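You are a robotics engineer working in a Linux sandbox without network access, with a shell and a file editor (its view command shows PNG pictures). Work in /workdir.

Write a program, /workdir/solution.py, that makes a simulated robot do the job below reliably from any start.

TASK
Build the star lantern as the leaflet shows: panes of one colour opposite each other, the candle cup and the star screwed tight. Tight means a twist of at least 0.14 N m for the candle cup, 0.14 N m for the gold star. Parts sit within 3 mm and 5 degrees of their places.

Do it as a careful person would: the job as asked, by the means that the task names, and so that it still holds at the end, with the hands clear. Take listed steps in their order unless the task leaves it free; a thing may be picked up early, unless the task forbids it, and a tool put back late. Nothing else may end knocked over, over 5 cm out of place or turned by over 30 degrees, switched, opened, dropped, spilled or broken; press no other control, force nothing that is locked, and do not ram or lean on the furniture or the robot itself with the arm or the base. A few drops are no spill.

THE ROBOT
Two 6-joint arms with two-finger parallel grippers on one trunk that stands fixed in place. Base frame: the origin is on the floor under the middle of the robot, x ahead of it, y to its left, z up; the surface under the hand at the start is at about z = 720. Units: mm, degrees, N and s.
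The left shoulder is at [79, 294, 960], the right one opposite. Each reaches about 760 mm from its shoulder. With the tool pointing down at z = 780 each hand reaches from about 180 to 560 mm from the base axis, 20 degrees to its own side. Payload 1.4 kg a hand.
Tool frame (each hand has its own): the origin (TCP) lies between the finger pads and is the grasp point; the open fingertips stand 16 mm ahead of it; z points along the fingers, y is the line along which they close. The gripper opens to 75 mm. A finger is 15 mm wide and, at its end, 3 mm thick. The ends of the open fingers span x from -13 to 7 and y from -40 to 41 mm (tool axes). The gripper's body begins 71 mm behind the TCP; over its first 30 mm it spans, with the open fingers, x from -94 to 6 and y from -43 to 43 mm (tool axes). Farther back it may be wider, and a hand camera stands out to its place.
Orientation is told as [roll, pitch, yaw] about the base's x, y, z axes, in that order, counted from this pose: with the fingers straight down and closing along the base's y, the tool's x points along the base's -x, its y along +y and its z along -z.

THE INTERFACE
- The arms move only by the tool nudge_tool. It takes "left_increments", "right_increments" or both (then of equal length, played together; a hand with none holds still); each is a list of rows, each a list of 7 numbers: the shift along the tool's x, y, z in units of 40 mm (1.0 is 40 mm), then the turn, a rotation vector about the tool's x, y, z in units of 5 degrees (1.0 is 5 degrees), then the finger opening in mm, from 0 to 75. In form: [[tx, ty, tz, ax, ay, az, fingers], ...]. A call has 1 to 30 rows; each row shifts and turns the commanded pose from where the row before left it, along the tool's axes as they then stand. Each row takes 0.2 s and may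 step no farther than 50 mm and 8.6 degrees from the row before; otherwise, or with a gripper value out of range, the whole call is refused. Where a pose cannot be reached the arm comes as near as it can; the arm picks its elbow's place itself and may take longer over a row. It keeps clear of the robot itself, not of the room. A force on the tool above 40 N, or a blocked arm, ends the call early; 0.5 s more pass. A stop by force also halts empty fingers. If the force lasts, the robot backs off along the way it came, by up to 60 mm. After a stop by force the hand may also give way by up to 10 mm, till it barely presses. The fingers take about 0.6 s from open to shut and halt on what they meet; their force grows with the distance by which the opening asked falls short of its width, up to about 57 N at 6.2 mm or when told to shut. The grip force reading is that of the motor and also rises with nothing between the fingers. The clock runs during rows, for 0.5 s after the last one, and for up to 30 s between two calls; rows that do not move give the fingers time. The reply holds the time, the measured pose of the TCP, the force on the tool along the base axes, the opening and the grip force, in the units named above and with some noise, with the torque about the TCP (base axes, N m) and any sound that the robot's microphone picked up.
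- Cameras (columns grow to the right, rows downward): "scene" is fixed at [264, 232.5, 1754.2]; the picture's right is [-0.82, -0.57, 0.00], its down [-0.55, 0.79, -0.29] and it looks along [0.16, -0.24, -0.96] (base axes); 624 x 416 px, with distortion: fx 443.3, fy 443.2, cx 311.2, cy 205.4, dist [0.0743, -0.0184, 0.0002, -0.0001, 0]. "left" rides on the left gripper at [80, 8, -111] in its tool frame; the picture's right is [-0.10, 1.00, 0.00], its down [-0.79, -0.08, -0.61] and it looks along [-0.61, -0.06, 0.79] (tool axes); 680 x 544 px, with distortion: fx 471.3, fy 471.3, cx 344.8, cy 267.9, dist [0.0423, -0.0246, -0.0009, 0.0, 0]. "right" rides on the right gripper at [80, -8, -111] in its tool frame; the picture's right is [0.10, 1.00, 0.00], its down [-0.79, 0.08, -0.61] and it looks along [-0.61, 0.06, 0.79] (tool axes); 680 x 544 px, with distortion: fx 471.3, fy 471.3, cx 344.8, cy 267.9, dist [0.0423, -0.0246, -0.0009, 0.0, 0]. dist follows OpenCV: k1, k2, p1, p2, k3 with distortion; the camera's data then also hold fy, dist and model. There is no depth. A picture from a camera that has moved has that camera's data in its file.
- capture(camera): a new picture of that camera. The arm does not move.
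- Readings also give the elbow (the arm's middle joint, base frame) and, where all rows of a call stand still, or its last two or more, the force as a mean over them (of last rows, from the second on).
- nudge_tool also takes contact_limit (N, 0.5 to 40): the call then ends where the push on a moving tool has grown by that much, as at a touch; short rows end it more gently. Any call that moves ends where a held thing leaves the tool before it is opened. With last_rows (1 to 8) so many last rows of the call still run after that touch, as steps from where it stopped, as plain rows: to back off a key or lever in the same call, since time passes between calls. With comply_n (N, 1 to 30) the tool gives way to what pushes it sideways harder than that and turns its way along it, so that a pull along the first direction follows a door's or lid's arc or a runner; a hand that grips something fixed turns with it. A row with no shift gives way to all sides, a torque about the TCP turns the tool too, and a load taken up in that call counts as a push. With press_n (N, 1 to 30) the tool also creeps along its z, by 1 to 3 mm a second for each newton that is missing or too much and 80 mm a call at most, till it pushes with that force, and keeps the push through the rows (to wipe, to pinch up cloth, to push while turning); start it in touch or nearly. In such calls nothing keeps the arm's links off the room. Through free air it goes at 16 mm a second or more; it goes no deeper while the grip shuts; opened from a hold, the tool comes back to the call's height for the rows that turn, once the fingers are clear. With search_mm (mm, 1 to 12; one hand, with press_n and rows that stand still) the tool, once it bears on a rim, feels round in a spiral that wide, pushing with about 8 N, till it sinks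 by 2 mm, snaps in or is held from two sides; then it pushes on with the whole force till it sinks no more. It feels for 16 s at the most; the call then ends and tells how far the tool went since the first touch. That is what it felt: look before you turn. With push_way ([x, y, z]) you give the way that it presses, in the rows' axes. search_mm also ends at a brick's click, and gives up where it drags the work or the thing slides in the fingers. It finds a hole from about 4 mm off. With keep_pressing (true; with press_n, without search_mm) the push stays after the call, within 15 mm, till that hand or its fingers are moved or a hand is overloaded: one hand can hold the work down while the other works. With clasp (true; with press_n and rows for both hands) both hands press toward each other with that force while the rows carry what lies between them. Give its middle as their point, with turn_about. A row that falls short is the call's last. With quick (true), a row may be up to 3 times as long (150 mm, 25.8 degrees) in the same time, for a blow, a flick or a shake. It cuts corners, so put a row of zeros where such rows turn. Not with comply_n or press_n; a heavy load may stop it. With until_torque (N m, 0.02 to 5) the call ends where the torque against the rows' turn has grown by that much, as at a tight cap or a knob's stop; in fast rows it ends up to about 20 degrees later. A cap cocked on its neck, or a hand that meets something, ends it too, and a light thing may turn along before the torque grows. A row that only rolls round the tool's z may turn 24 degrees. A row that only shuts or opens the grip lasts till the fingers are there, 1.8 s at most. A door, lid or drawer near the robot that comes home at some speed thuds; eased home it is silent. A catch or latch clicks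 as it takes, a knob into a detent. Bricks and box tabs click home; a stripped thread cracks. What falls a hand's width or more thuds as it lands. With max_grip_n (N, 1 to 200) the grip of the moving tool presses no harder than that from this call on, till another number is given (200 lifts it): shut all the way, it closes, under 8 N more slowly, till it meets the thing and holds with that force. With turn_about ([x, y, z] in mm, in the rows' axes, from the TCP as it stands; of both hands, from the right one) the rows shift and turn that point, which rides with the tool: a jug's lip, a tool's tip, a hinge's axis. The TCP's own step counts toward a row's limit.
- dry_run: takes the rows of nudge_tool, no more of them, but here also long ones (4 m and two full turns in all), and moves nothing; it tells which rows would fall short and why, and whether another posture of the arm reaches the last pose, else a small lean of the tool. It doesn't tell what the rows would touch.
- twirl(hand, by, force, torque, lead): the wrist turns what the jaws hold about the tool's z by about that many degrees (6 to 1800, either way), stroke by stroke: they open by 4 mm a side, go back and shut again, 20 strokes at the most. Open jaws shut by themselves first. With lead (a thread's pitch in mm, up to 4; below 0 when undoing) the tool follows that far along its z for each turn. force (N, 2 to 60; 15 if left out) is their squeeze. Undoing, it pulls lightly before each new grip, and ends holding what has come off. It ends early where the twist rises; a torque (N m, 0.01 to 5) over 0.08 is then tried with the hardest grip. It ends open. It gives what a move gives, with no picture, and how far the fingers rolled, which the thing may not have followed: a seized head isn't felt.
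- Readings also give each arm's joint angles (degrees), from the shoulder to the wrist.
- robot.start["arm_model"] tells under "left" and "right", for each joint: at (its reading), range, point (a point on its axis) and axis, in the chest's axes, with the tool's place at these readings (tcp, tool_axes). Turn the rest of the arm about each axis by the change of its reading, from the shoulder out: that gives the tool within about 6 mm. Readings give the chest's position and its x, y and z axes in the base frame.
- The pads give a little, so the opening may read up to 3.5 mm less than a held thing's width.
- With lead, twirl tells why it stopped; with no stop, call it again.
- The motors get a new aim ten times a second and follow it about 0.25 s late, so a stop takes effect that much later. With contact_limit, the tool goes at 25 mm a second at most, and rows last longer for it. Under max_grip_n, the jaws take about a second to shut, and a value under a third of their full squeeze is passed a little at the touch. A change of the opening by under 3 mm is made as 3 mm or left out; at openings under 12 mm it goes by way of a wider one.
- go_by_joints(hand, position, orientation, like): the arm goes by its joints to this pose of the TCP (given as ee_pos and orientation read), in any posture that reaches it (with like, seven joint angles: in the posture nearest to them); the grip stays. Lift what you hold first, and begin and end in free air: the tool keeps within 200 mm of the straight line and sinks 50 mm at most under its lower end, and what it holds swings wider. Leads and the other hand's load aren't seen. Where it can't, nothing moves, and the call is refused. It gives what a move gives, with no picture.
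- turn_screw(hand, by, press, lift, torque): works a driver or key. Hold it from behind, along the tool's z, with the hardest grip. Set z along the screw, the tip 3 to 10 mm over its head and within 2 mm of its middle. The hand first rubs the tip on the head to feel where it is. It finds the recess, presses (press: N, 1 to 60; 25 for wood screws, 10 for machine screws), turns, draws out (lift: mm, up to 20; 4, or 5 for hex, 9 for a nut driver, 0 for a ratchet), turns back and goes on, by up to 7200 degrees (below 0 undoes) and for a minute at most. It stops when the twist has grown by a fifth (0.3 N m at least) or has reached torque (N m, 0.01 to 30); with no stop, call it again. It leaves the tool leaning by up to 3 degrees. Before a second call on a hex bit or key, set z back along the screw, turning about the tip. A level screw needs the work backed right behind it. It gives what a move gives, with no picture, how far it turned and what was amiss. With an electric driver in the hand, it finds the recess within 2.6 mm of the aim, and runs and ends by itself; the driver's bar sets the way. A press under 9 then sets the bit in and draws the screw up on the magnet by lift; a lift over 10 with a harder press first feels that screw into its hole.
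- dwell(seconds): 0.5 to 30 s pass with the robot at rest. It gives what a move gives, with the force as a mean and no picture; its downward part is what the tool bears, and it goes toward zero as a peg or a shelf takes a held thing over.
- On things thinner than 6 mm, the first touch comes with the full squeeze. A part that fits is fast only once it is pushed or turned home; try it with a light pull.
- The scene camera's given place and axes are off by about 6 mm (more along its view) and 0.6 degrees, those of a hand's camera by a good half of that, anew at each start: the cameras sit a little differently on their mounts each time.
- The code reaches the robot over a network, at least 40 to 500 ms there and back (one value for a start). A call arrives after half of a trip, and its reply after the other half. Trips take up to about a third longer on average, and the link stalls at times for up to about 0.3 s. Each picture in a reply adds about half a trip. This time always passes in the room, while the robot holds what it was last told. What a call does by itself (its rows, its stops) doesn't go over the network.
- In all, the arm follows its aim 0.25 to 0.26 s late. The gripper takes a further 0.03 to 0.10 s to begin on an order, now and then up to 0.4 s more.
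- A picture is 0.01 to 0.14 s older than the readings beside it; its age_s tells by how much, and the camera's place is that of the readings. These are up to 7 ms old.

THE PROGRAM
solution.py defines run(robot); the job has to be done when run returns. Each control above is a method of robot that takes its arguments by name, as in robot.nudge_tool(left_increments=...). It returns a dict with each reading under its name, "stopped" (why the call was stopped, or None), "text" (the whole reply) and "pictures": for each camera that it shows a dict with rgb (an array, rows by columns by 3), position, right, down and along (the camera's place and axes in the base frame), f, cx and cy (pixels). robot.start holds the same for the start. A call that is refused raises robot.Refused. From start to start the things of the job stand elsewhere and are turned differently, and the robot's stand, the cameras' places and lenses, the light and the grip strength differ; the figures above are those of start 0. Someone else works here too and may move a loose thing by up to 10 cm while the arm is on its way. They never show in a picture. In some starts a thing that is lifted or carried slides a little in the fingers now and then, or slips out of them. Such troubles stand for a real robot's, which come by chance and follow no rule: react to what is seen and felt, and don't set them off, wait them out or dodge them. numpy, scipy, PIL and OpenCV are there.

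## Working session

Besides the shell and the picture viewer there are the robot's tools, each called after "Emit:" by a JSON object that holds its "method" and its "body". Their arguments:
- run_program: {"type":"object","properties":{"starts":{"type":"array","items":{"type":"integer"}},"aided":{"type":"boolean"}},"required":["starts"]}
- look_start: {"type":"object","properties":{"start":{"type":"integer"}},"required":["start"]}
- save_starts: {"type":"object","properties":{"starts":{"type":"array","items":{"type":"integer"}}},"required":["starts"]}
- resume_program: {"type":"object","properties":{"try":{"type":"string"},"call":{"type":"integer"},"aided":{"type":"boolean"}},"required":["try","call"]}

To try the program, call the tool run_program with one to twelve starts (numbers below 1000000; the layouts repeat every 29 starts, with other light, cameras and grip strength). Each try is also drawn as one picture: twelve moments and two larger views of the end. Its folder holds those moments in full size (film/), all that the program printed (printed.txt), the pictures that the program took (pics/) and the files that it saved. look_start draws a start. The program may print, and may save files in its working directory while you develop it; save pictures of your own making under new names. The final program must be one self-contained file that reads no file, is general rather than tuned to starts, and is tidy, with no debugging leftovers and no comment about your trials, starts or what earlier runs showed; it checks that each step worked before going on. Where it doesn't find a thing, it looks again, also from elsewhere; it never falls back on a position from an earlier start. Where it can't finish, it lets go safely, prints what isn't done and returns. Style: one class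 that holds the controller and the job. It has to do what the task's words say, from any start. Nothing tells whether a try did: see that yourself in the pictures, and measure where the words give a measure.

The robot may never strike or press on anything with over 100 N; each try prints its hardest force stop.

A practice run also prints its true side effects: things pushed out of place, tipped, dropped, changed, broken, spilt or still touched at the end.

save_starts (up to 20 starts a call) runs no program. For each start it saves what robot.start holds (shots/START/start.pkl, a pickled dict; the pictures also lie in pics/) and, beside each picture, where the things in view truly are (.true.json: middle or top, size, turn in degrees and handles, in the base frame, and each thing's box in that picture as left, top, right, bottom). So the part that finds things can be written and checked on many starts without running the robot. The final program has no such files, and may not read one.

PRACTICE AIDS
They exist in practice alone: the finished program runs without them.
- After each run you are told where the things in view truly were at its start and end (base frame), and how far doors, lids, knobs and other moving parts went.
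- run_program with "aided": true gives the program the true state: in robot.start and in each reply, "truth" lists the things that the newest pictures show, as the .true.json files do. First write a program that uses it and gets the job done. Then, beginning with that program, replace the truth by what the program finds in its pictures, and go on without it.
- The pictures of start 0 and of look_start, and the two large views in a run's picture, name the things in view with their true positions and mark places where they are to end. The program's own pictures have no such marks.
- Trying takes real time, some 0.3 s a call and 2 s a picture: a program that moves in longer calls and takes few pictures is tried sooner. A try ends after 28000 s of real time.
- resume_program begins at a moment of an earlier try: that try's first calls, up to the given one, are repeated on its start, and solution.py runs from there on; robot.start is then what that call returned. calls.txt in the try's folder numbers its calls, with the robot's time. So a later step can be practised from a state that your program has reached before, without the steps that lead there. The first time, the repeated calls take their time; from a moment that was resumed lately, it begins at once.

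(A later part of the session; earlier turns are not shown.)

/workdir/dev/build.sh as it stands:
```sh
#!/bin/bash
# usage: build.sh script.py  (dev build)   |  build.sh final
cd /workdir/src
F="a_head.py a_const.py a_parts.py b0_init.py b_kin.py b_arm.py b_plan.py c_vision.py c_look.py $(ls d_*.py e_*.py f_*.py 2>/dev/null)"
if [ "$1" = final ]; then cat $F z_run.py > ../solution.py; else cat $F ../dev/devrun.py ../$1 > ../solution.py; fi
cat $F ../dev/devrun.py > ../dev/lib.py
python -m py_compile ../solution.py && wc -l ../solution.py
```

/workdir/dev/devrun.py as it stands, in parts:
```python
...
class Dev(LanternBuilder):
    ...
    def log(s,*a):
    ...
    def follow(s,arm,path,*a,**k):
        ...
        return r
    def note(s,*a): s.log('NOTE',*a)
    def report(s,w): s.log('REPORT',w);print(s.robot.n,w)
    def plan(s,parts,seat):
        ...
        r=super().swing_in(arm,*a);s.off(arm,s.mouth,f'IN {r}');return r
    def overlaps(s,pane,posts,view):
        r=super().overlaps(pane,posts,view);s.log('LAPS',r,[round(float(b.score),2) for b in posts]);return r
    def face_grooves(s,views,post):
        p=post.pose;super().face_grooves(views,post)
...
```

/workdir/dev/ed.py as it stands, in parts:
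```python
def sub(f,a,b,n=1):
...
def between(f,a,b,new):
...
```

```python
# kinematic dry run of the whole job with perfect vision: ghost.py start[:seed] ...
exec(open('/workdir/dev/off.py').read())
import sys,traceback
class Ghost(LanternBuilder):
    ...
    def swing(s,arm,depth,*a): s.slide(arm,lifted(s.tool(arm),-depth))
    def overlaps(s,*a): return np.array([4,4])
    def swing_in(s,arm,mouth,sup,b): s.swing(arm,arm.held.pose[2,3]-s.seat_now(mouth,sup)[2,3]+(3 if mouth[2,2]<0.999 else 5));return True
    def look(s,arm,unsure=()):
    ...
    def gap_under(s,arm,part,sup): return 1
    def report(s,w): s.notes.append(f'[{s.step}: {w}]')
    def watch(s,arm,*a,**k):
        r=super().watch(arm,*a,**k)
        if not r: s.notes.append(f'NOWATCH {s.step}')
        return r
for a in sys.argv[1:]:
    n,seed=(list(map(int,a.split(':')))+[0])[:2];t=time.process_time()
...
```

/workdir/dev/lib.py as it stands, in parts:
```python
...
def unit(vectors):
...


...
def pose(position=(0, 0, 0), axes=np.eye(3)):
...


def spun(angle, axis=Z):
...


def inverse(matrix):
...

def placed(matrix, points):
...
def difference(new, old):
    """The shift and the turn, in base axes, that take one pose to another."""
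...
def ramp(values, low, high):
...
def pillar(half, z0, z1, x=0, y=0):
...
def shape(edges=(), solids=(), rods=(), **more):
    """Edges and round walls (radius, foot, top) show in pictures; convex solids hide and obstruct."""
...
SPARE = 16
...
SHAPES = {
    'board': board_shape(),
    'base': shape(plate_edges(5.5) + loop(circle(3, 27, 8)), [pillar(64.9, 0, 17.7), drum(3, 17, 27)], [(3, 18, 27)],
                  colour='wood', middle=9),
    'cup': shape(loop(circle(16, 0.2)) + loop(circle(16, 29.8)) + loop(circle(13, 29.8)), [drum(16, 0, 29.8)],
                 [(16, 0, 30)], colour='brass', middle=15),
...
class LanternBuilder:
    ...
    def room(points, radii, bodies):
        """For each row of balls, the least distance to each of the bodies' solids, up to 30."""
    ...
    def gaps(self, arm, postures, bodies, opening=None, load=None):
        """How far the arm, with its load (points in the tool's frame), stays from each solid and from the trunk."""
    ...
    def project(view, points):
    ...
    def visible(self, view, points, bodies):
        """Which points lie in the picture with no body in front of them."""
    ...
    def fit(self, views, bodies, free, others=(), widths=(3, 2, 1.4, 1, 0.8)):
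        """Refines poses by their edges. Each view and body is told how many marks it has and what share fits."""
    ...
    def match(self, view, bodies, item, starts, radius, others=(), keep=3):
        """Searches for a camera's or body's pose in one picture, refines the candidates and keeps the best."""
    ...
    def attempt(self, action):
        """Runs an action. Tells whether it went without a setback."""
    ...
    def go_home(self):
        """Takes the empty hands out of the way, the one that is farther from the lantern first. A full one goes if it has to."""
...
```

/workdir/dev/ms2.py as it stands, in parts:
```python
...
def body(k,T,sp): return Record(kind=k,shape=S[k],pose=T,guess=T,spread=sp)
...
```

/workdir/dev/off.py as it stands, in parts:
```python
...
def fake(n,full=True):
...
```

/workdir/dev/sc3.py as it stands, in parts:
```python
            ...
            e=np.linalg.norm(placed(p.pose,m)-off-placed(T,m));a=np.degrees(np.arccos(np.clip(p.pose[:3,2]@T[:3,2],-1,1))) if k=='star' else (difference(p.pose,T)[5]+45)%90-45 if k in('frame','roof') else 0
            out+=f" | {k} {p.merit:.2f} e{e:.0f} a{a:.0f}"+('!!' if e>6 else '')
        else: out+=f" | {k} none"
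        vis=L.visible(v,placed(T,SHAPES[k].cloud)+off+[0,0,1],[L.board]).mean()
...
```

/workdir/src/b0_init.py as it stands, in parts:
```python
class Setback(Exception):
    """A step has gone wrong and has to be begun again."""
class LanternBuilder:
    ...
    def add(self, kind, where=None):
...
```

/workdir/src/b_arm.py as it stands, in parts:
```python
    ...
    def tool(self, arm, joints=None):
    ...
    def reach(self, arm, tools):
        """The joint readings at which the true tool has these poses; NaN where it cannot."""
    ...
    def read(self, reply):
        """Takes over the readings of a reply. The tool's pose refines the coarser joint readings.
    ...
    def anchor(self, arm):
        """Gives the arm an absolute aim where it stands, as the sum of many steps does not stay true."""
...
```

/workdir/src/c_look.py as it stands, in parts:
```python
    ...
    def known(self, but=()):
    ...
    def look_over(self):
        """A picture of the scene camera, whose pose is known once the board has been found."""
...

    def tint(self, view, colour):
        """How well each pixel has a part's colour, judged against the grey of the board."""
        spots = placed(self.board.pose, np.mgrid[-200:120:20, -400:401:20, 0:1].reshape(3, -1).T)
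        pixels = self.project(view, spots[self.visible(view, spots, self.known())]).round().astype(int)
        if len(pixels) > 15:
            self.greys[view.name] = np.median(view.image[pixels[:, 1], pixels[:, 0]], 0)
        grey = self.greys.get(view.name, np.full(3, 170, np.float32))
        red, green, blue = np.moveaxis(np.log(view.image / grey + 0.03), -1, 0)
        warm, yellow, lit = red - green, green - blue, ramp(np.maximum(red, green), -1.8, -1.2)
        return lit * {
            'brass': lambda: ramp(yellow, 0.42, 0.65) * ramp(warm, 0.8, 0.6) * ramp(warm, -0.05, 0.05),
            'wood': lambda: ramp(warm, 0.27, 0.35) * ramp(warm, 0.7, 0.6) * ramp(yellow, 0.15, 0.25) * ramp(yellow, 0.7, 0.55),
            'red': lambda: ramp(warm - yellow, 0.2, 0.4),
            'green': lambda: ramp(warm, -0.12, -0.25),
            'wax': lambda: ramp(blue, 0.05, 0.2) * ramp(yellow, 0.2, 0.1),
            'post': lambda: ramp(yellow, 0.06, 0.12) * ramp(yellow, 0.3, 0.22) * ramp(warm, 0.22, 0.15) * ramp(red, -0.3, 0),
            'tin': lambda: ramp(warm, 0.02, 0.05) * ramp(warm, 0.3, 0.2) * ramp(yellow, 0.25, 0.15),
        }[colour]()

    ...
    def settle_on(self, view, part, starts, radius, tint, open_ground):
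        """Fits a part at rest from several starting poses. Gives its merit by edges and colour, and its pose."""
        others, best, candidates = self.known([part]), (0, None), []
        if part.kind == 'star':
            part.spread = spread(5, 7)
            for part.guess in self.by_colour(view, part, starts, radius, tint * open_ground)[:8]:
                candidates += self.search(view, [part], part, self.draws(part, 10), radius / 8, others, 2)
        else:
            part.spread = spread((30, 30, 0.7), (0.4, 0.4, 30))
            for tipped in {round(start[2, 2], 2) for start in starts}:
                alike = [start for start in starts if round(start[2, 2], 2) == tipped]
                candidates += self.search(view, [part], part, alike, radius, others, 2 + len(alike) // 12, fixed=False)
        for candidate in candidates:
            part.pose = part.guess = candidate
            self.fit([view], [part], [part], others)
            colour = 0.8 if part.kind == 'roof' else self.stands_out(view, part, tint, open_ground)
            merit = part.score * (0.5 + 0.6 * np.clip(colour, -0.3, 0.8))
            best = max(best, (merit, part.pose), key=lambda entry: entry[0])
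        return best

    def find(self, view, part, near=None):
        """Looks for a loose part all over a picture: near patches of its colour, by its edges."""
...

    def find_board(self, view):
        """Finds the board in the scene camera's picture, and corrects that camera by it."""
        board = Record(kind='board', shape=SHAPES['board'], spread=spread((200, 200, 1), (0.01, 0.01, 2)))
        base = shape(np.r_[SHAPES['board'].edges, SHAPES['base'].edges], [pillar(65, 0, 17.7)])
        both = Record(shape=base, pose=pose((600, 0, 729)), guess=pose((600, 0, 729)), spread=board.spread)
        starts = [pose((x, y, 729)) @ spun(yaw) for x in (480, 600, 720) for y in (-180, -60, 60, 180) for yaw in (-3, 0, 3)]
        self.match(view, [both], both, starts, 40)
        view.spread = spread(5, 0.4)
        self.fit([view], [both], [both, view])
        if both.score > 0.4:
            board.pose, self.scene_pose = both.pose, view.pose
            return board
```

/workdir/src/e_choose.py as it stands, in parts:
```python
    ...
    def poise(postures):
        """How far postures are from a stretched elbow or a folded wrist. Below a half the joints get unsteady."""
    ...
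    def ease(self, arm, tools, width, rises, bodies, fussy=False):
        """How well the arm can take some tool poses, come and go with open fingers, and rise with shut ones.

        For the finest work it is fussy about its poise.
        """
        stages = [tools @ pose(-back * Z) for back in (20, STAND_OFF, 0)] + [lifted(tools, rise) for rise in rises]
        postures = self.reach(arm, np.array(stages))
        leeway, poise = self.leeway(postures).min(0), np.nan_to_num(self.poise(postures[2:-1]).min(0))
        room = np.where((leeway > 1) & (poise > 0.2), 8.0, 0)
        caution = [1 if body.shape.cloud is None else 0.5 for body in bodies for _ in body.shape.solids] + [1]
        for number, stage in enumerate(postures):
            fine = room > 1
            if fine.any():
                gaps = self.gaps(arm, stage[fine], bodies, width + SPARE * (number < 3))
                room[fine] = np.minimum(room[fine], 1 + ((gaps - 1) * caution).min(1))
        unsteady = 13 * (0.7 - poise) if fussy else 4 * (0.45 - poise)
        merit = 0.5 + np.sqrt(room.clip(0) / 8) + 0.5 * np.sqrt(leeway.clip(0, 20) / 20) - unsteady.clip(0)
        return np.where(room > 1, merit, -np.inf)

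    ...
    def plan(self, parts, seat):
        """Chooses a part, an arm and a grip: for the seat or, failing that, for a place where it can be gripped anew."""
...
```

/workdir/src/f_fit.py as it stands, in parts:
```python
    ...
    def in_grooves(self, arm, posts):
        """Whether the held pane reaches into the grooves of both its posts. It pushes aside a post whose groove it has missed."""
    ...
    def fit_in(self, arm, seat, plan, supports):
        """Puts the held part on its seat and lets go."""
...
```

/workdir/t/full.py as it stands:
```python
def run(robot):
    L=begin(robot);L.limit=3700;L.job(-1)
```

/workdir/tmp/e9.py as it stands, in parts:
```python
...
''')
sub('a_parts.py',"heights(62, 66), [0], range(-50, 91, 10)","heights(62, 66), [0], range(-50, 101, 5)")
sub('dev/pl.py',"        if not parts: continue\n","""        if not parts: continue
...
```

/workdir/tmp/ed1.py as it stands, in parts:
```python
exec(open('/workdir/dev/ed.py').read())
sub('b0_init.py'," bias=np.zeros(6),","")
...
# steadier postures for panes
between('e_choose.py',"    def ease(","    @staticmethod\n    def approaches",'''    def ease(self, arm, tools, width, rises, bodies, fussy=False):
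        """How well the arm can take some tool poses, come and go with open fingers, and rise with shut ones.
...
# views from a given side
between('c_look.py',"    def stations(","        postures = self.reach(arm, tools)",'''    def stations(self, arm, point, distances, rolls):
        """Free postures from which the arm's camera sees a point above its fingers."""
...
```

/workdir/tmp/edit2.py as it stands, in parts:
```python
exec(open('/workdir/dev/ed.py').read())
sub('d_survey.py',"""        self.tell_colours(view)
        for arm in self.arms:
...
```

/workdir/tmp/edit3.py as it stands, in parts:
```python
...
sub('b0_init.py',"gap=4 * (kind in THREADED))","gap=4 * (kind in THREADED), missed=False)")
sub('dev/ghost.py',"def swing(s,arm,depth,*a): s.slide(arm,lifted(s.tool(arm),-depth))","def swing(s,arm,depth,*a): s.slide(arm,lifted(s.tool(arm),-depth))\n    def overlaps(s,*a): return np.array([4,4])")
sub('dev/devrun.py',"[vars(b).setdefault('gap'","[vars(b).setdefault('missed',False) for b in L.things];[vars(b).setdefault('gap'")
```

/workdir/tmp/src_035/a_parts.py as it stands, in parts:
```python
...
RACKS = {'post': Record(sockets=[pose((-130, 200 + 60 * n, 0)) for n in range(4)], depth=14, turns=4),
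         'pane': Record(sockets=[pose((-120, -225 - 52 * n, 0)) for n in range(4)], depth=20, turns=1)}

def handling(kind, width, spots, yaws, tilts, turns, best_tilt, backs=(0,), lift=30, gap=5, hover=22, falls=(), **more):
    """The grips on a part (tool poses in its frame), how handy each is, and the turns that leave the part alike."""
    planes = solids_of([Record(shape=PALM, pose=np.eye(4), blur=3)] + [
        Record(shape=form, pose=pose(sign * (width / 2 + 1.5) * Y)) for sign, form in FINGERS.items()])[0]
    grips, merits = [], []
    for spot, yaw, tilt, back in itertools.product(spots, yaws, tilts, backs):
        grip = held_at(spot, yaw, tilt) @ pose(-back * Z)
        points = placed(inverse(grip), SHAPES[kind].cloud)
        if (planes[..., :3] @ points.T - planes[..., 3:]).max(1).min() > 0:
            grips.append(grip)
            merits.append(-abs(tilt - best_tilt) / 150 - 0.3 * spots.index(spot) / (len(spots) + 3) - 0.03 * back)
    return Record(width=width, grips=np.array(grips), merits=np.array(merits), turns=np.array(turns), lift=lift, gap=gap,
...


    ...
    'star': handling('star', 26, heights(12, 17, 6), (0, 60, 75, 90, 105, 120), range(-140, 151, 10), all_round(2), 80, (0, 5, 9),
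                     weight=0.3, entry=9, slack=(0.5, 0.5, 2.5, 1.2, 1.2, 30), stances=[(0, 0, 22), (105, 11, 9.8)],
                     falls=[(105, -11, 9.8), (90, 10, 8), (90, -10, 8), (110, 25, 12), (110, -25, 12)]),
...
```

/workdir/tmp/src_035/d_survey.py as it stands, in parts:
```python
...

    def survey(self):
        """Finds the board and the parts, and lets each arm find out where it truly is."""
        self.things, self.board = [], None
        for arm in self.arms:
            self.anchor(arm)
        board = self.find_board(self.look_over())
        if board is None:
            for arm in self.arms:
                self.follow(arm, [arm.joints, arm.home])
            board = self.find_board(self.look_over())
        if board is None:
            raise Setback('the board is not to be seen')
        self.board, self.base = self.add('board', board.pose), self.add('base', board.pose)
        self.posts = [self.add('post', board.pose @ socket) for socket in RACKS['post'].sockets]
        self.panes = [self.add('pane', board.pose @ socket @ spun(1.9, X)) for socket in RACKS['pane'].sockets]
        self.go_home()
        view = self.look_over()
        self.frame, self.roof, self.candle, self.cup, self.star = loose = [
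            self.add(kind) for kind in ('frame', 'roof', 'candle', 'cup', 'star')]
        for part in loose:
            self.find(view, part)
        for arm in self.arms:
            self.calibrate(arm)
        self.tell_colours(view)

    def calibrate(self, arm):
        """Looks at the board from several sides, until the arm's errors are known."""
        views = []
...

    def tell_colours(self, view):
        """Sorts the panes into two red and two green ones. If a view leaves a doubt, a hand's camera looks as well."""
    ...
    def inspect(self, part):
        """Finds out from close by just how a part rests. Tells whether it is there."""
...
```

```bash
cd /workdir; cat > tmp/ed2.py <<'E'
exec(open('/workdir/dev/ed.py').read())
between('d_survey.py','    def survey(self):','    def calibrate(','''    def survey(self):
        """Finds the board and the parts, and lets each arm find out where it truly is."""
        self.things, self.board = [], None
        for arm in self.arms:
            self.anchor(arm)
        first = self.look_over()
        board = self.find_board(first) or self.seek_board()
        self.board, self.base = self.add('board', board), self.add('base', board)
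        self.posts = [self.add('post', board @ socket) for socket in RACKS['post'].sockets]
        self.panes = [self.add('pane', board @ socket @ spun(1.9, X)) for socket in RACKS['pane'].sockets]
        self.go_home()
        view = max(first, self.look_over(), key=lambda view: len(self.bare_board(view)))
        self.frame, self.roof, self.candle, self.cup, self.star = loose = [
            self.add(kind) for kind in ('frame', 'roof', 'candle', 'cup', 'star')]
        for part in loose:
            self.find(view, part)
        for arm in self.arms:
            self.calibrate(arm)
        for part in [part for part in loose if part.pose is None or not self.inspect(part)]:
            self.attempt(partial(self.locate, part))
        for part in loose:
            part.firm = False
        self.tell_colours(view)

''')
sub('c_look.py','''        spots = placed(self.board.pose, np.mgrid[-200:120:20, -400:401:20, 0:1].reshape(3, -1).T)
        pixels = self.project(view, spots[self.visible(view, spots, self.known())]).round().astype(int)
''','''        pixels = self.bare_board(view)
''')
sub('c_look.py','''    def tint(self, view, colour):''','''    def bare_board(self, view):
        """The pixels at which a view shows the points of a grid on the board."""
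        spots = placed(self.board.pose, np.mgrid[-200:120:20, -400:401:20, 0:1].reshape(3, -1).T)
        return self.project(view, spots[self.visible(view, spots, self.known())]).round().astype(int)

    def tint(self, view, colour):''')
sub('c_look.py','''        """Fits a part at rest from several starting poses. Gives its merit by edges and colour, and its pose."""''',
'''        """Fits a part at rest from several starting poses. Gives its merit by edges and colour, and its pose.

        A pose counts less if it is mostly hidden, and not at all if it lies within something else.
        """''')
sub('c_look.py','''            merit = part.score * (0.5 + 0.6 * np.clip(colour, -0.3, 0.8))
''','''            points, solid = placed(part.pose, part.shape.cloud), [body for body in self.known([part, self.board]) if body.firm]
            merit = (part.score * (0.5 + 0.6 * np.clip(colour, -0.3, 0.8)) * ramp(self.visible(view, points, others).mean(), 0.1, 0.6)
                     * (self.room(points[None], np.zeros(len(points)), solid).min() > -6))
''')
sub('e_choose.py','''                gaps = self.gaps(arm, stage[fine], bodies, width + SPARE * (number < 3))
''','''                gaps = self.gaps(arm, stage[fine], bodies, width + SPARE * (number < 3)) + 5 * self.unrest
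''')
sub('a_parts.py',"falls=(), **more):","falls=(), shallow=0.03,\n             **more):")
sub('a_parts.py',"- 0.03 * back)","- shallow * back)")
sub('a_parts.py',"weight=0.3, entry=9, slack=(0.5, 0.5, 2.5, 1.2, 1.2, 30), stances=[(0, 0, 22), (105, 11, 9.8)],","shallow=0.09, weight=0.3, entry=9, slack=(0.5, 0.5, 2.5, 1.2, 1.2, 30), stances=[(0, 0, 22), (105, 11, 9.8)],")
E
python tmp/ed2.py; cat dev/ed.py; cat shots/116/pics/000_scene.json | head -c 600; python - <<'E'
import cv2,numpy as np
rows=[]
for s in (116,118,109):
    rows.append(np.hstack([cv2.resize(cv2.imread(f'/workdir/shots/{s}/pics/000_{c}.png'),None,fx=k,fy=k) for c,k in(('scene',1),('left',416/544),('right',416/544))]))
cv2.imwrite('/workdir/tmp/m.png',np.vstack(rows))
E
```

```text
def sub(f,a,b,n=1):
    p='/workdir/src/'+f if '/' not in f else '/workdir/'+f
    s=open(p).read();assert a in s,(f,a);open(p,'w').write(s.replace(a,b) if n==0 else s.replace(a,b,n))
def between(f,a,b,new):
    p='/workdir/src/'+f if '/' not in f else '/workdir/'+f
    s=open(p).read();i=s.index(a);j=s.index(b,i+1) if b else len(s);open(p,'w').write(s[:i]+new+s[j:])
{"position": [-25.9, -666.8, 1145.8], "right": [0.8061, -0.5917, 0.0], "down": [-0.2025, -0.2758, -0.9396], "along": [0.556, 0.7575, -0.3422], "f": 533.2, "cx": 311.2, "cy": 205.4, "fy": 533.1, "dist": [0.0743, -0.0184, 0.0002, -0.0001, 0], "model": "radial", "age_s": 0.042}
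```

View /workdir/tmp/m.png

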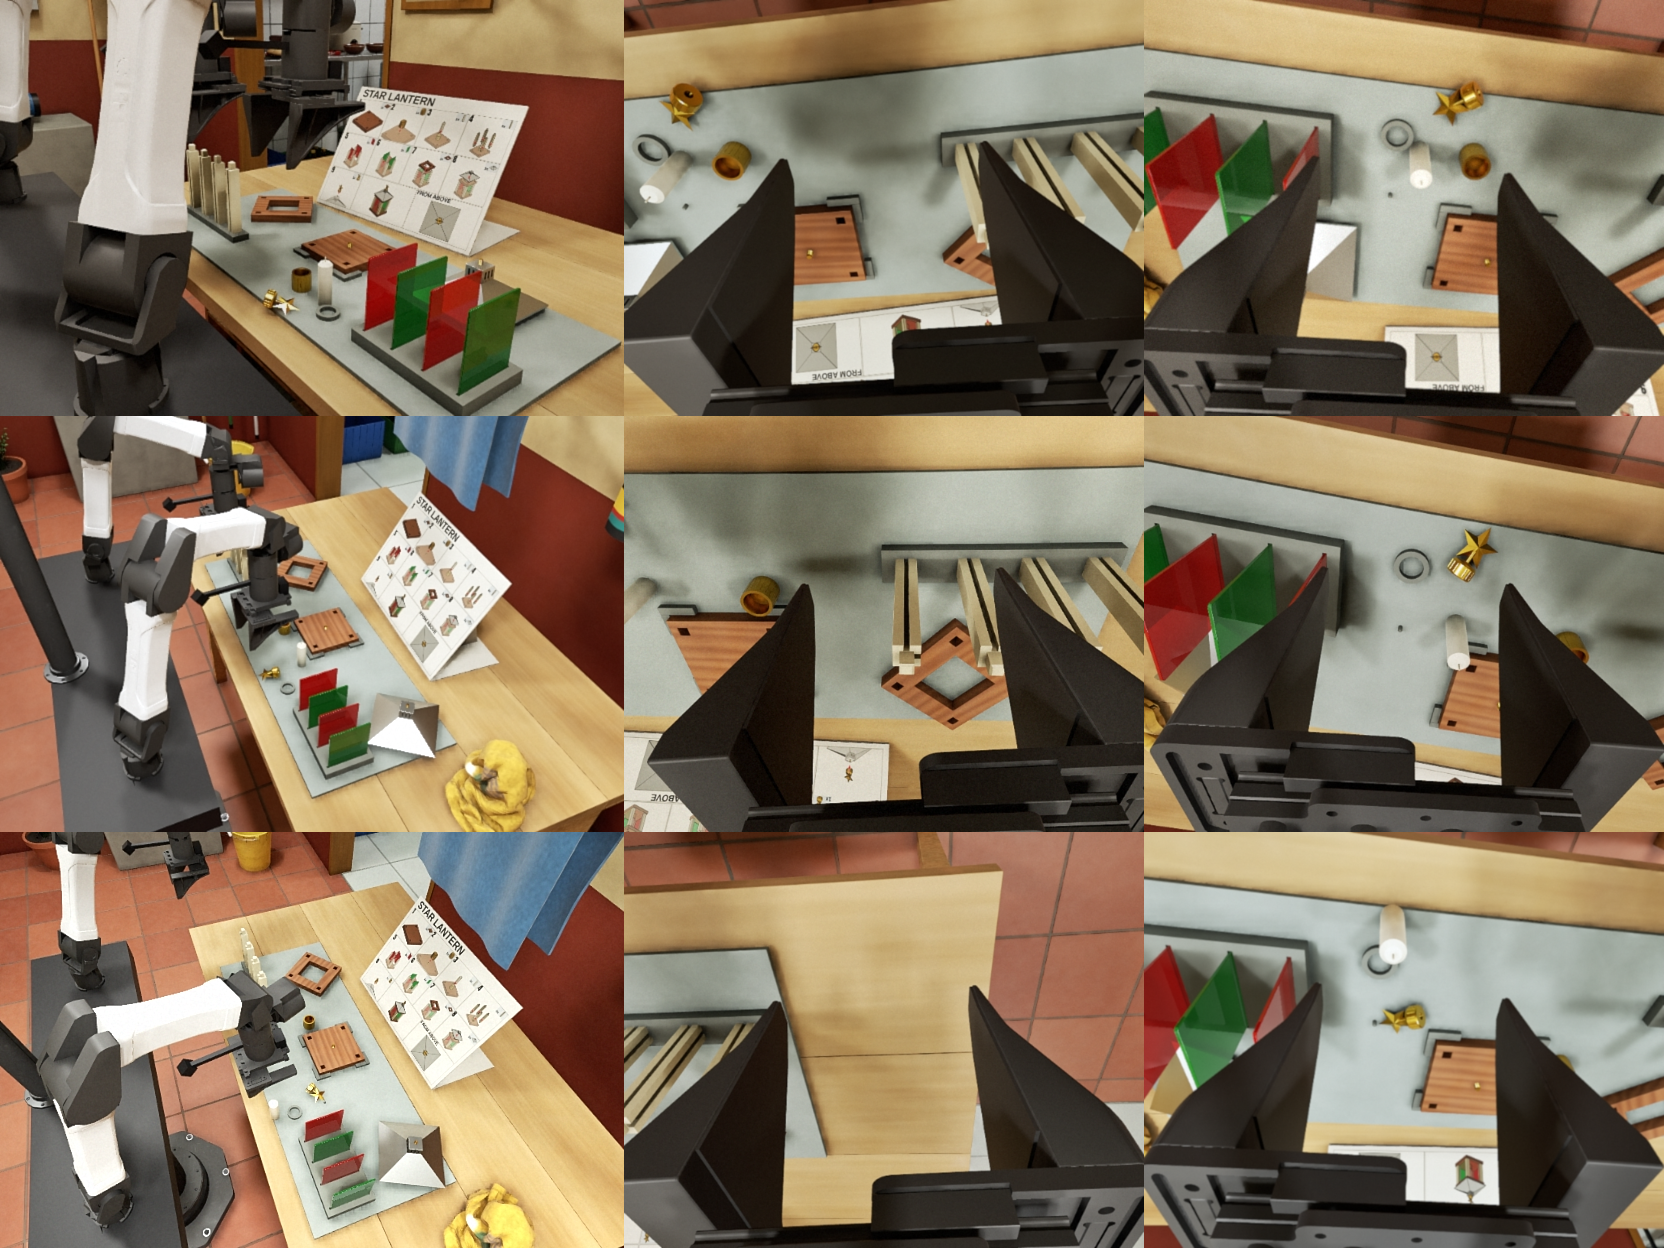

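```bash
cd /workdir; cat > tmp/ed3.py <<'E'
exec(open('/workdir/dev/ed.py').read())
sub('d_survey.py','''        first = self.look_over()
        board = self.find_board(first) or self.seek_board()
''','''        first = self.look_over()
        board = self.find_board(first)
        if board is None:
            for arm in self.arms:
                self.follow(arm, [arm.joints, arm.home])
            raise Setback('the board is not to be seen')
''')
between('c_look.py','    def find_board(self, view):',None,'''    def find_board(self, view):
        """Finds the board's pose in the scene camera's picture, if it can, and corrects that camera by it."""
        with_base = shape(np.r_[SHAPES['board'].edges, SHAPES['base'].edges], [pillar(65, 0, 17.7)])
        board = Record(shape=with_base, pose=pose((600, 0, 729)), guess=pose((600, 0, 729)),
                       spread=spread((200, 200, 1), (0.01, 0.01, 2)))
        starts = [pose((x, y, 729)) @ spun(yaw) for x in (480, 600, 720) for y in (-180, -60, 60, 180) for yaw in (-3, 0, 3)]
        self.match(view, [board], board, starts, 40)
        view.spread = spread(5, 0.4)
        self.fit([view], [board], [board, view])
        self.scene_pose = view.pose
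        return board.pose if board.score > 0.4 else None
''')
sub('dev/devrun.py','''    def overlaps(s,pane,posts,view):
        r=super().overlaps(pane,posts,view);s.log('LAPS',r,[round(float(b.score),2) for b in posts]);return r
''','''    def in_grooves(s,arm,posts):
        r=super().in_grooves(arm,posts);s.log('GROOVED',r,[round(float(b.score),2) for b in posts]);return r
    def lower(s,arm,berth):
        r=super().lower(arm,berth);s.off(arm,berth,f'LOWERED {r}');return r
    def watch(s,arm,point,*a,**k):
        t=time.process_time();r=super().watch(arm,point,*a,**k);c=s.tool(arm)@arm.mount
        s.log('  watch',arm.name,r,c[:3,3]-point,'head' if k.get('heading') is not None else '','cpu %.1f'%(time.process_time()-t));return r
''')
sub('dev/devrun.py',"    def note(s,*a): s.log('NOTE',*a)\n","")
sub('dev/ghost.py',"    def overlaps(s,*a): return np.array([4,4])\n","")
E
python tmp/ed3.py; dev/build.sh t/full.py; cat > dev/sc4.py <<'E'
exec(open('/workdir/dev/off.py').read())
import sys
for n in map(int,sys.argv[1:]):
    T=fake(n);L=fake(n,False);t=time.time();v=L.look_over();b=L.find_board(v)
    if b is None: print(n,'NO BOARD');continue
    off=b[:3,3]-T.board.pose[:3,3];out=f"{n} {off.round()} y{difference(b,T.board.pose)[5]:.1f}"
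    L.board,L.base=L.add('board',b),L.add('base',b)
    L.posts=[L.add('post',b@s) for s in RACKS['post'].sockets];L.panes=[L.add('pane',b@s@spun(1.9,X)) for s in RACKS['pane'].sockets]
    for k in('frame','roof','candle','cup','star'):
        p=L.add(k);ok=L.find(v,p);m=p.shape.middle*Z
        if not hasattr(T,k): out+=f' | {k} ?';continue
        tp=getattr(T,k).pose
        if ok:
            e=np.linalg.norm((placed(inverse(b)@p.pose,m)-placed(inverse(T.board.pose)@tp,m))[:2])
            out+=f" | {k} {p.merit:.2f} e{e:.0f}"+('!!' if e>(20 if k=='star' else 8) else '')
        else: out+=f" | {k} none"
    print(out,f'{time.time()-t:.0f}s',flush=True)
E
(python dev/sc4.py 116 109 100 101 102 103 104 105 106 107 9 > tmp/o1.txt 2>&1 &  python dev/sc4.py 118 20 108 110 111 112 113 114 115 117 119 > tmp/o2.txt 2>&1; wait); cat tmp/o1.txt tmp/o2.txt
```

```text
2374 ../solution.py
116 NO BOARD
109 [-1.  1. -0.] y-0.0 | frame 0.73 e2 | roof 0.80 e1 | candle 0.52 e1 | cup 0.38 e4 | star 0.46 e2 8s
100 [12.  2. -0.] y-0.3 | frame 0.72 e2 | roof 0.76 e1 | candle 0.55 e1 | cup 0.47 e2 | star 0.55 e1 7s
101 [15.  1.  0.] y-0.2 | frame 0.84 e1 | roof 0.79 e1 | candle 0.53 e1 | cup 0.54 e1 | star 0.56 e1 9s
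102 [19.  2. -0.] y0.2 | frame 0.80 e1 | roof 0.80 e1 | candle 0.60 e1 | cup 0.61 e1 | star 0.57 e14 8s
103 [13. -5. -0.] y0.0 | frame 0.84 e1 | roof 0.82 e1 | candle 0.58 e1 | cup 0.54 e0 | star 0.59 e0 8s
104 [ 8. -9. -0.] y-0.3 | frame 0.81 e1 | roof 0.78 e1 | candle 0.55 e1 | cup 0.56 e0 | star 0.56 e2 6s
105 [-3. -4.  0.] y-0.1 | frame 0.81 e1 | roof 0.81 e2 | candle 0.61 e1 | cup 0.55 e1 | star 0.44 e12 7s
106 [ 3. -9. -0.] y-0.1 | frame 0.83 e1 | roof 0.77 e2 | candle 0.59 e1 | cup 0.58 e1 | star 0.62 e1 10s
107 [ 9. 17.  0.] y0.2 | frame 0.83 e2 | roof 0.80 e2 | candle 0.57 e2 | cup 0.56 e0 | star 0.42 e16 8s
9 [12.  8. -0.] y0.1 | frame 0.65 e2 | roof 0.80 e1 | candle 0.47 e1 | cup 0.57 e1 | star 0.46 e3 8s
118 [-5.  8. -0.] y0.6 | frame 0.67 e1 | roof 0.72 e1 | candle 0.51 e0 | cup 0.47 e3 | star 0.45 e1 7s
20 [10. -1. -0.] y0.6 | frame 0.84 e1 | roof 0.76 e2 | candle 0.50 e1 | cup 0.51 e3 | star 0.50 e1 8s
108 [-9. -1. -0.] y0.3 | frame 0.75 e1 | roof 0.77 e1 | candle 0.41 e2 | cup 0.51 e1 | star 0.45 e15 8s
110 [ 7. -1. -0.] y-0.6 | frame 0.78 e1 | roof 0.78 e1 | candle 0.57 e1 | cup 0.56 e1 | star 0.57 e1 7s
111 [7. 2. 0.] y0.1 | frame 0.81 e1 | roof 0.84 e1 | candle 0.63 e1 | cup 0.55 e1 | star 0.54 e1 6s
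112 [14. -2. -0.] y-0.1 | frame 0.79 e1 | roof 0.80 e1 | candle 0.42 e2 | cup 0.60 e3 | star 0.52 e5 6s
113 [ 4.  3. -0.] y-0.2 | frame 0.87 e1 | roof 0.82 e1 | candle 0.59 e1 | cup 0.56 e4 | star 0.63 e2 7s
114 [-0.  2.  0.] y0.1 | frame 0.82 e1 | roof 0.81 e1 | candle 0.60 e2 | cup 0.55 e1 | star 0.51 e1 9s
115 [ 9. -5.  0.] y-0.6 | frame 0.72 e1 | roof 0.80 e1 | candle 0.49 e1 | cup 0.53 e1 | star 0.41 e2 8s
117 [15.  8. -0.] y-0.3 | frame 0.82 e1 | roof 0.77 e1 | candle 0.61 e2 | cup 0.54 e1 | star 0.57 e0 8s
119 [19. -0.  0.] y0.2 | frame 0.78 e1 | roof 0.82 e1 | candle 0.57 e1 | cup 0.43 e250!! | star none 8s
```

```bash
cd /workdir; cat > tmp/a2.py <<'E'
exec(open('/workdir/dev/off.py').read())
np.set_printoptions(precision=1,suppress=True,linewidth=200)
import sys
def stocked():
    parts=[(SHAPES['board'],np.eye(4)),(SHAPES['base'],np.eye(4))]+[(SHAPES[k],s) for k in RACKS for s in RACKS[k].sockets]
    return shape(np.concatenate([placed(w,f.edges) for f,w in parts]),[placed(w,s) for f,w in parts for s in f.solids])
for n in map(int,sys.argv[1:]):
  for name in ('old','new'):
    T=fake(n);L=fake(n,False);t=time.time();v=L.look_over()
    form=shape(np.r_[SHAPES['board'].edges, SHAPES['base'].edges], [pillar(65, 0, 17.7)]) if name=='old' else stocked()
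    board = Record(shape=form, pose=pose((600, 0, 729)), guess=pose((600, 0, 729)),spread=spread((200, 200, 1), (0.01, 0.01, 2)))
    starts = [pose((x, y, 729)) @ spun(yaw) for x in range(480,721,60) for y in range(-180,181,60) for yaw in (-2, 2)]
    L.match(v,[board],board,starts,40,keep=5);s1=board.score;v.spread=spread(5,0.4);L.fit([v],[board],[board,v])
    print(n,name,round(s1,2),round(board.score,2),board.marks,difference(board.pose,T.board.pose),'%.1f'%(time.time()-t),flush=True)
E
python tmp/a2.py 116 118 109 9 20 100 105; sed -n 155,219p src/c_vision.py
```

```text
116 old 0.44 0.57 467 [ 2.3 -0.7 -0.  -0.   0.   0.1] 0.6
116 new 0.57 0.66 670 [ 4.6  5.  -0.2  0.   0.   0.1] 1.1
118 old 0.65 0.7 381 [-4.6  7.5 -0.1  0.   0.   0.6] 0.5
118 new 0.65 0.73 475 [-4.8  4.  -0.3  0.   0.   0.7] 1.0
109 old 0.6 0.65 387 [-1.   1.2 -0.1 -0.   0.  -0. ] 0.6
109 new 0.63 0.7 492 [ 5.3 -2.7 -0.2  0.   0.  -0.1] 0.9
9 old 0.62 0.64 428 [ 8.9 11.2 -0.1  0.  -0.   0.2] 0.5
9 new 0.63 0.67 517 [ 5.7  1.8 -0.3  0.  -0.   0.1] 1.0
20 old 0.59 0.67 410 [ 9.5 -1.1 -0.2 -0.   0.   0.6] 0.5
20 new 0.64 0.71 592 [15.5  3.1 -0.2 -0.   0.   0.4] 0.9
100 old 0.65 0.7 374 [11.8  2.  -0.2 -0.  -0.  -0.3] 0.5
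100 new 0.7 0.73 438 [ 6.8  1.5 -0.2  0.  -0.  -0.3] 0.8
105 old 0.68 0.7 515 [-2.6 -3.8  0.2  0.   0.  -0.1] 0.6
105 new 0.69 0.71 641 [-5.9 -5.3  0.3  0.   0.  -0.1] 0.8
    def edge_maps(view):
        """For eight directions, how near each pixel is to an edge of that direction."""
        if view.maps is None:
            view.scale = 1 if view.name == 'scene' else 2
            image = cv2.GaussianBlur(view.image, (0, 0), 0.5 * view.scale + 0.1)
            light = np.linalg.norm(image, axis=2) + 60
            across, down = cv2.Sobel(image, -1, 1, 0) / 8, cv2.Sobel(image, -1, 0, 1) / 8
            xx, yy, xy = [(a * b).sum(2) / light ** 2 for a, b in ((across, across), (down, down), (across, down))]
            size = np.sqrt(xx + yy)
            ridge = size > 0.7 * cv2.dilate(size, np.ones((3, 3), np.uint8))
            strength = np.clip((size - 0.006) / 0.025, 0, 1) * ridge
            angle = np.arctan2(2 * xy, xx - yy) * 4 / np.pi
            maps = []
            for direction in range(8):
                layer = strength * np.clip(2.4 - 2 * np.abs((angle - direction + 4) % 8 - 4), 0, 1)
                layer = cv2.dilate(layer, np.ones((2 * view.scale - 1,) * 2, np.uint8))[::view.scale, ::view.scale]
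                layer = cv2.GaussianBlur(layer, (0, 0), 0.7)
                maps.append(layer - 0.5 * cv2.blur(layer, (13, 13)))
            view.maps = np.array(maps, np.float32)
        return view.maps

    def search(self, view, bodies, item, starts, radius, others=(), keep=1, fixed=True):
        """Slides the outline over the picture from each starting pose of a camera or body. Gives the best poses."""
        maps = self.edge_maps(view)
        span = int(np.ceil(radius / view.scale))
        windows = sliding_window_view(np.pad(maps, ((0, 0), (span, span), (span, span))), (2 * span + 1,) * 2, (1, 2))
        penalty = 1 - 0.2 * (np.hypot(*np.mgrid[-span:span + 1, -span:span + 1]) / span) ** 2
        origin, guess, found, marks = item.pose, item.guess, [], None
        for start in starts:
            item.pose = start
            if marks is None or item is not view:
                marks = self.outlines(view, bodies, others, 3.0 * view.scale)
                stride = 1 + sum(len(mark[0]) for mark in marks) // 400
                marks = [(points[::stride], along[::stride]) for points, along in marks]
            traces = [self.traced(view, body, mark) for body, mark in zip(bodies, marks)]
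            pixels, normals = (np.concatenate([trace[n] for trace in traces]) for n in (1, 2))
            if len(pixels) < 8:
                continue
            cells = np.clip(np.round(pixels / view.scale).astype(int), 0, np.array(maps.shape[:0:-1]) - 1)
            directions = np.round(np.arctan2(normals[:, 1], normals[:, 0]) * 8 / np.pi).astype(int) % 8
            total = sum(windows[d, y, x] for d, (x, y) in zip(directions, cells)) * penalty / (len(cells) + 10)
            for _ in range(keep):
                _, best, _, cell = cv2.minMaxLoc(total)
                found.append((best, start, marks, traces, (np.array(cell) - span) * view.scale))
                cv2.circle(total, cell, 2, -1.0, -1)
        poses = []
        for _, start, marks, traces, shift in sorted(found, key=lambda entry: -entry[0])[:keep]:
            item.pose = start
            item.guess = guess if fixed else start
            self.solve([(view, body, mark[0], trace[1] + shift, np.tile(axis, (len(mark[0]), 1)), np.ones(len(mark[0])))
                        for body, mark, trace in zip(bodies, marks, traces) for axis in np.eye(2)], [item], 8 + radius / 4)
            poses.append(item.pose)
        item.pose = origin
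        return poses

    def match(self, view, bodies, item, starts, radius, others=(), keep=3):
        """Searches for a camera's or body's pose in one picture, refines the candidates and keeps the best."""
        best = (0.0, 0, item.pose, item.spread)
        for candidate in self.search(view, bodies, item, starts, radius, others, keep):
            item.pose = candidate
            self.fit([view], bodies, [item], others, (7, 4.5, 3, 2, 1.3, 0.8))
            if item.score > best[0]:
                best = item.score, item.marks, item.pose, item.doubt
        item.score, item.marks, item.pose, item.doubt = best
        return item.score
```

```bash
cd /workdir; cat > tmp/ed4.py <<'E'
exec(open('/workdir/dev/ed.py').read())
between('c_look.py','        with_base = shape(','        view.spread = spread(5, 0.4)','''        stock = [(SHAPES[kind], np.eye(4)) for kind in ('board', 'base')] + [
            (SHAPES[kind], socket) for kind, rack in RACKS.items() for socket in rack.sockets]
        stocked = shape(np.concatenate([placed(where, form.edges) for form, where in stock]),
                        [placed(where, solid) for form, where in stock for solid in form.solids])
        board = Record(shape=stocked, pose=pose((600, 0, 729)), guess=pose((600, 0, 729)),
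                       spread=spread((200, 200, 1), (0.01, 0.01, 2)))
        starts = [pose((x, y, 729)) @ spun(yaw) for x in range(480, 721, 40) for y in range(-200, 201, 50) for yaw in (-2, 2)]
        self.match(view, [board], board, starts, 40, keep=6)
''')
sub('c_look.py','board.score > 0.4 else','board.score > 0.45 else')
E
python tmp/ed4.py; dev/build.sh t/full.py; (python dev/sc4.py 116 119 > tmp/o1.txt 2>&1; timeout 250 python dev/ghost.py 10:1 9:2 26:3 >> tmp/o1.txt 2>&1 ) & (timeout 280 python dev/ghost.py 25:1 0:2 4:3 1:4 > tmp/o2.txt 2>&1); wait; cat tmp/o1.txt tmp/o2.txt
```

```text
2377 ../solution.py
116 [ 5.  5. -0.] y0.1 | frame 0.68 e3 | roof 0.39 e4 | candle 0.39 e1 | cup 0.61 e2 | star none 8s
119 [12. -1.  0.] y0.2 | frame 0.78 e4 | roof 0.82 e1 | candle 0.56 e1 | cup 0.42 e243!! | star none 9s
10:1 34s 270 r r r r l r r r r r r r r l r r r
9:2 39s 248 r TOUCH 1 l arm/env -2.1 at 0/33 stroke/aim/slide TOUCH 1 l arm/env -2.1 at 32/33 screw/screw/slide l r l l l l r r r r l r r
26:3 33s 271 r r r r r r r l r r r r r l r r r
25:1 28s 270 l l l l l r l l r r r r l l r r r
0:2 30s 241 l l l l l l r r r r l r r
4:3 32s 264 r r r l l r r r r r r r l r r r
1:4 36s 252 r r r r l l l r r r r l l r r
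```

```bash
cd /workdir; python - <<'E'
s=open('dev/ghost.py').read()
s=s.replace("    def report(s,w):","""    def fit_in(s,arm,seat,plan,sup):
        if arm.held.kind=='pane':
            q=s.reach(arm,s.base.pose@seat@plan.mouth@inverse(arm.grasp));s.notes.append('(h%.0f l%.0f p%.2f)'%(plan.berth[2,3],np.degrees(np.arccos(plan.berth[2,2])),s.poise(q)))
        if arm.held.kind=='star': s.notes.append('star'+str(plan.grip[:3,3].round()))
        super().fit_in(arm,seat,plan,sup)
    def report(s,w):""")
s=s.replace("        if not r: s.notes.append(f'NOWATCH {s.step}')","""        if not r: s.notes.append(f'NOWATCH {s.step}')
        elif k.get('heading') is not None:
            d=(s.tool(arm)@arm.mount)[:3,3]-a[0];s.notes.append('<%.0f %.0f %.0f>'%(np.linalg.norm(d),np.degrees(np.arcsin(abs(np.cross(unit(d*(1,1,0)),k['heading'])[2]))),np.degrees(np.arcsin(unit(d)[2]))))""")
open('dev/ghost.py','w').write(s)
E
(timeout 250 python dev/ghost.py 10:1 9:2 26:3 3:1 > tmp/o1.txt 2>&1 ) & (timeout 280 python dev/ghost.py 25:1 0:2 4:3 1:4 > tmp/o2.txt 2>&1); wait; cat tmp/o1.txt tmp/o2.txt
```

```text
10:1 34s 270 r r r r l r r r r r (h128 l36 p0.74) <270 33 8> <270 12 8> <330 18 8> r (h128 l16 p0.64) <270 18 8> <215 12 8> <270 18 20> r (h32 l0 p0.77) <330 12 32> <330 48 8> <270 3 20> r (h16 l0 p0.75) <330 12 32> <330 48 8> <270 3 32> l r r r star[-2. -9. 19.]
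9:2 40s 248 r TOUCH 1 l arm/env -2.1 at 0/33 stroke/aim/slide TOUCH 1 l arm/env -2.1 at 32/33 screw/screw/slide l r l l l l r (h128 l16 p0.75) <270 18 7> <215 3 7> <270 18 7> r (h8 l0 p0.77) <330 3 31> <215 3 7> <270 18 19> r (h32 l0 p0.64) <270 3 7> <330 48 7> <330 12 19> r (h0 l0 p0.83) <330 12 31> <330 48 7> <330 12 19> l r r star[-2. -9. 17.]
26:3 34s 271 r r r r r r r l r r (h128 l32 p0.75) <270 18 8> <215 12 8> <330 18 20> r (h128 l16 p0.74) <270 18 8> <215 12 8> <270 18 20> r (h16 l0 p0.82) <330 12 32> <330 48 8> <270 3 20> r (h8 l0 p0.79) <270 18 20> <330 48 8> <330 12 32> l r r r star[-2. -9. 19.]
3:1 27s 238 l l l l l l l (h128 l20 p0.71) <270 18 8> <215 12 8> <270 18 8> r (h24 l0 p0.60) <270 12 31> <215 13 19> <215 17 19> l (h32 l0 p0.97) <330 12 31> <330 48 8> <270 3 31> r (h16 l0 p0.76) <330 13 19> <330 47 19> <330 13 19> l r r star[-0. -5. 17.]
25:1 28s 270 l l l l l r l l r (h128 l36 p0.68) <270 17 8> <215 13 8> <330 18 32> r (h128 l16 p0.66) <270 17 8> <215 13 8> <215 12 20> r (h65 l0 p0.61) <330 12 20> <330 47 8> <270 12 20> r (h32 l0 p0.78) <330 12 32> <330 47 8> <330 12 32> l l r r r star[-0. -5. 18.]
0:2 31s 241 l l l l l l r (h128 l20 p0.73) <270 17 7> <215 13 7> <270 18 19> r (h24 l0 p0.70) <270 12 31> <215 13 7> <215 18 19> r (h24 l0 p0.78) <270 2 7> <330 47 7> <270 13 7> r (h8 l0 p0.77) <330 12 31> <330 48 19> <330 12 31> l r r star[ 1. -5. 17.]
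4:3 34s 264 r r r l l r r r r (h128 l32 p0.75) <270 3 8> <215 12 8> <330 18 20> r (h128 l16 p0.75) <270 18 8> <215 12 8> <270 18 20> r (h32 l0 p0.81) <330 12 32> <330 48 8> <270 3 20> r (h8 l0 p0.78) <330 12 32> <330 48 8> <330 12 20> l r r r star[-2. -9. 17.]
1:4 37s 252 r r r r l l l r (h128 l32 p0.74) <270 18 8> <215 12 8> <270 18 8> r (h128 l12 p0.71) <270 18 20> <215 12 8> <270 18 32> r (h32 l0 p0.76) <330 12 32> <330 48 8> <270 3 20> r (h16 l0 p0.80) <330 12 32> <330 48 8> <330 12 20> l l r r star[-2. -9. 19.]
```

```bash
cd /workdir; cat tmp/e5.py | head -30; for r in 033 034 035; do python tmp/e5.py $r 2>&1 | cut -c1-200 | grep "lean[1-9]\|start" | head -40; done
```

```text
import sys,re,glob;sys.path.insert(0,'/workdir/dev')
from st import *
num=lambda s:np.array([float(x) for x in re.findall(r'-?\d+\.?\d*(?:e-?\d+)?',s)])
for run in sorted(glob.glob(f'/workdir/runs/{sys.argv[1]}*')):
    step=None;rows={};ob=None
    for l in open(run+'/log.txt'):
        if ' STEP ' in l: step=l.split('STEP')[1].split()[0]
        if step not in '8 9 10 11'.split(): continue
        m=re.search(r'measure pane ([\d.]+) (\d+).*vague ([\d.]+) true \[(.*?)\] t(\d+) y(-?[\d.]+)',l)
        if m: last=m
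        m=re.match(r'\[(\d+) .*obs \[(.*?)\]',l)
        if m: ob=(int(m[1]),num(last[4]),float(last[3]))
        m=re.match(r'\[(\d+) .*line [\d.]+ \[(.*?)\]',l)
        if m and ob: ln=ob+(num(m[2]),)
        m=re.search(r'off +IN (\w+)',l)
        if m:
            n,d,v,o=ln;k=0 if step in '89' else 1
            L=state(os.path.basename(run),n-1);arm=[a for a in L.arms if a.held][0];w=L.other(arm);p=arm.held.pose
            if not L.on_lantern(arm.held): continue
            eye=placed(inverse(p),(L.tool(w)@w.mount)[:3,3]);phi=np.degrees(np.arctan2(abs(eye[1]),abs(eye[0])))
            rows.setdefault(step,[]).append(f'{m[1][0]}{phi:.0f}:{d[k]:+.1f}')
        m=re.search(r'SEAT pane',l)
        if m: rows.setdefault(step,[]).append('seat%+.1f'%num(last[4])[0 if step in '89' else 1])
    for s,r in rows.items(): print(run[-2:],s,' '.join(r[:16]+r[16:][-1:]))
```

```bash
cd /workdir; for d in runs/03[2-5]*; do awk -v d=$d '/PLAN pane/{l=$0; sub(/.*berth /,"",l); sub(/ cpu.*/,"",l); n=0} /off +IN False/{n++} /off +IN True/{if(l!~/lean0/ && l~/lean/) {printf "%s %s fails%d IN", d, l, n; w=1}} w&&/SEAT pane/{print " seat",$5;w=0} w&&/REPORT/{sub(/.*REPORT/,"");print;w=0}' $d/log.txt; done | sed 's/runs.//' | sort -k3,3 | cut -c1-110
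```

```text
033_start68 h128 lean16 fails0 IN seat 0.72
035_start39 h128 lean16 fails0 IN seat 0.64
033_start59 h128 lean20 fails8 IN seat 0.63
033_start62 h128 lean20 fails1 IN seat 0.65
035_start33 h128 lean20 fails0 IN seat 0.71
035_start59 h128 lean20 fails2 IN seat 0.58
033_start84 h128 lean24 fails0 IN seat 0.05
033_start86 h128 lean24 fails0 IN seat 0.3
033_start86 h128 lean24 fails3 IN seat 0.28
035_start26 h128 lean24 fails2 IN seat 0.53
035_start55 h128 lean24 fails0 IN seat 0.58
035_start57 h128 lean24 fails0 IN seat 0.55
035_start84 h128 lean24 fails1 IN Setback: the post is not on its seat
033_start83 h128 lean32 fails0 IN seat 0.65
035_start39 h128 lean32 fails0 IN seat 0.64
035_start54 h128 lean32 fails1 IN seat 0.58
033_start68 h128 lean36 fails0 IN seat 0.76
033_start58 h128 lean8 fails0 IN seat 0.53
033_start60 h128 lean8 fails0 INruns/033_start60 h128 lean8 fails7 IN seat 0.5
033_start61 h128 lean8 fails2 IN seat 0.53
033_start67 h128 lean8 fails3 IN seat 0.5
033_start83 h128 lean8 fails0 IN seat 0.7
035_start26 h128 lean8 fails0 IN seat 0.55
035_start38 h128 lean8 fails4 IN seat 0.69
035_start54 h128 lean8 fails0 IN seat 0.82
035_start55 h128 lean8 fails0 IN seat 0.8
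035_start57 h128 lean8 fails0 IN seat 0.61
035_start67 h128 lean8 fails2 IN seat 0.83
```

```bash
cd /workdir; dev/build.sh t/full.py; cp -r src tmp/src_036; cat dev/dv.py | head -5
```

```text
2377 ../solution.py
# development helpers (exec after the library)
import pickle,os,sys,time
np.set_printoptions(precision=2,suppress=True,linewidth=200)
def overlay(L,view,bodies,others=(),sc=2,crop=None,rot=None):
    im=cv2.resize(np.clip(view.image,0,255).astype(np.uint8)[...,::-1],None,fx=sc,fy=sc,interpolation=cv2.INTER_CUBIC)
```

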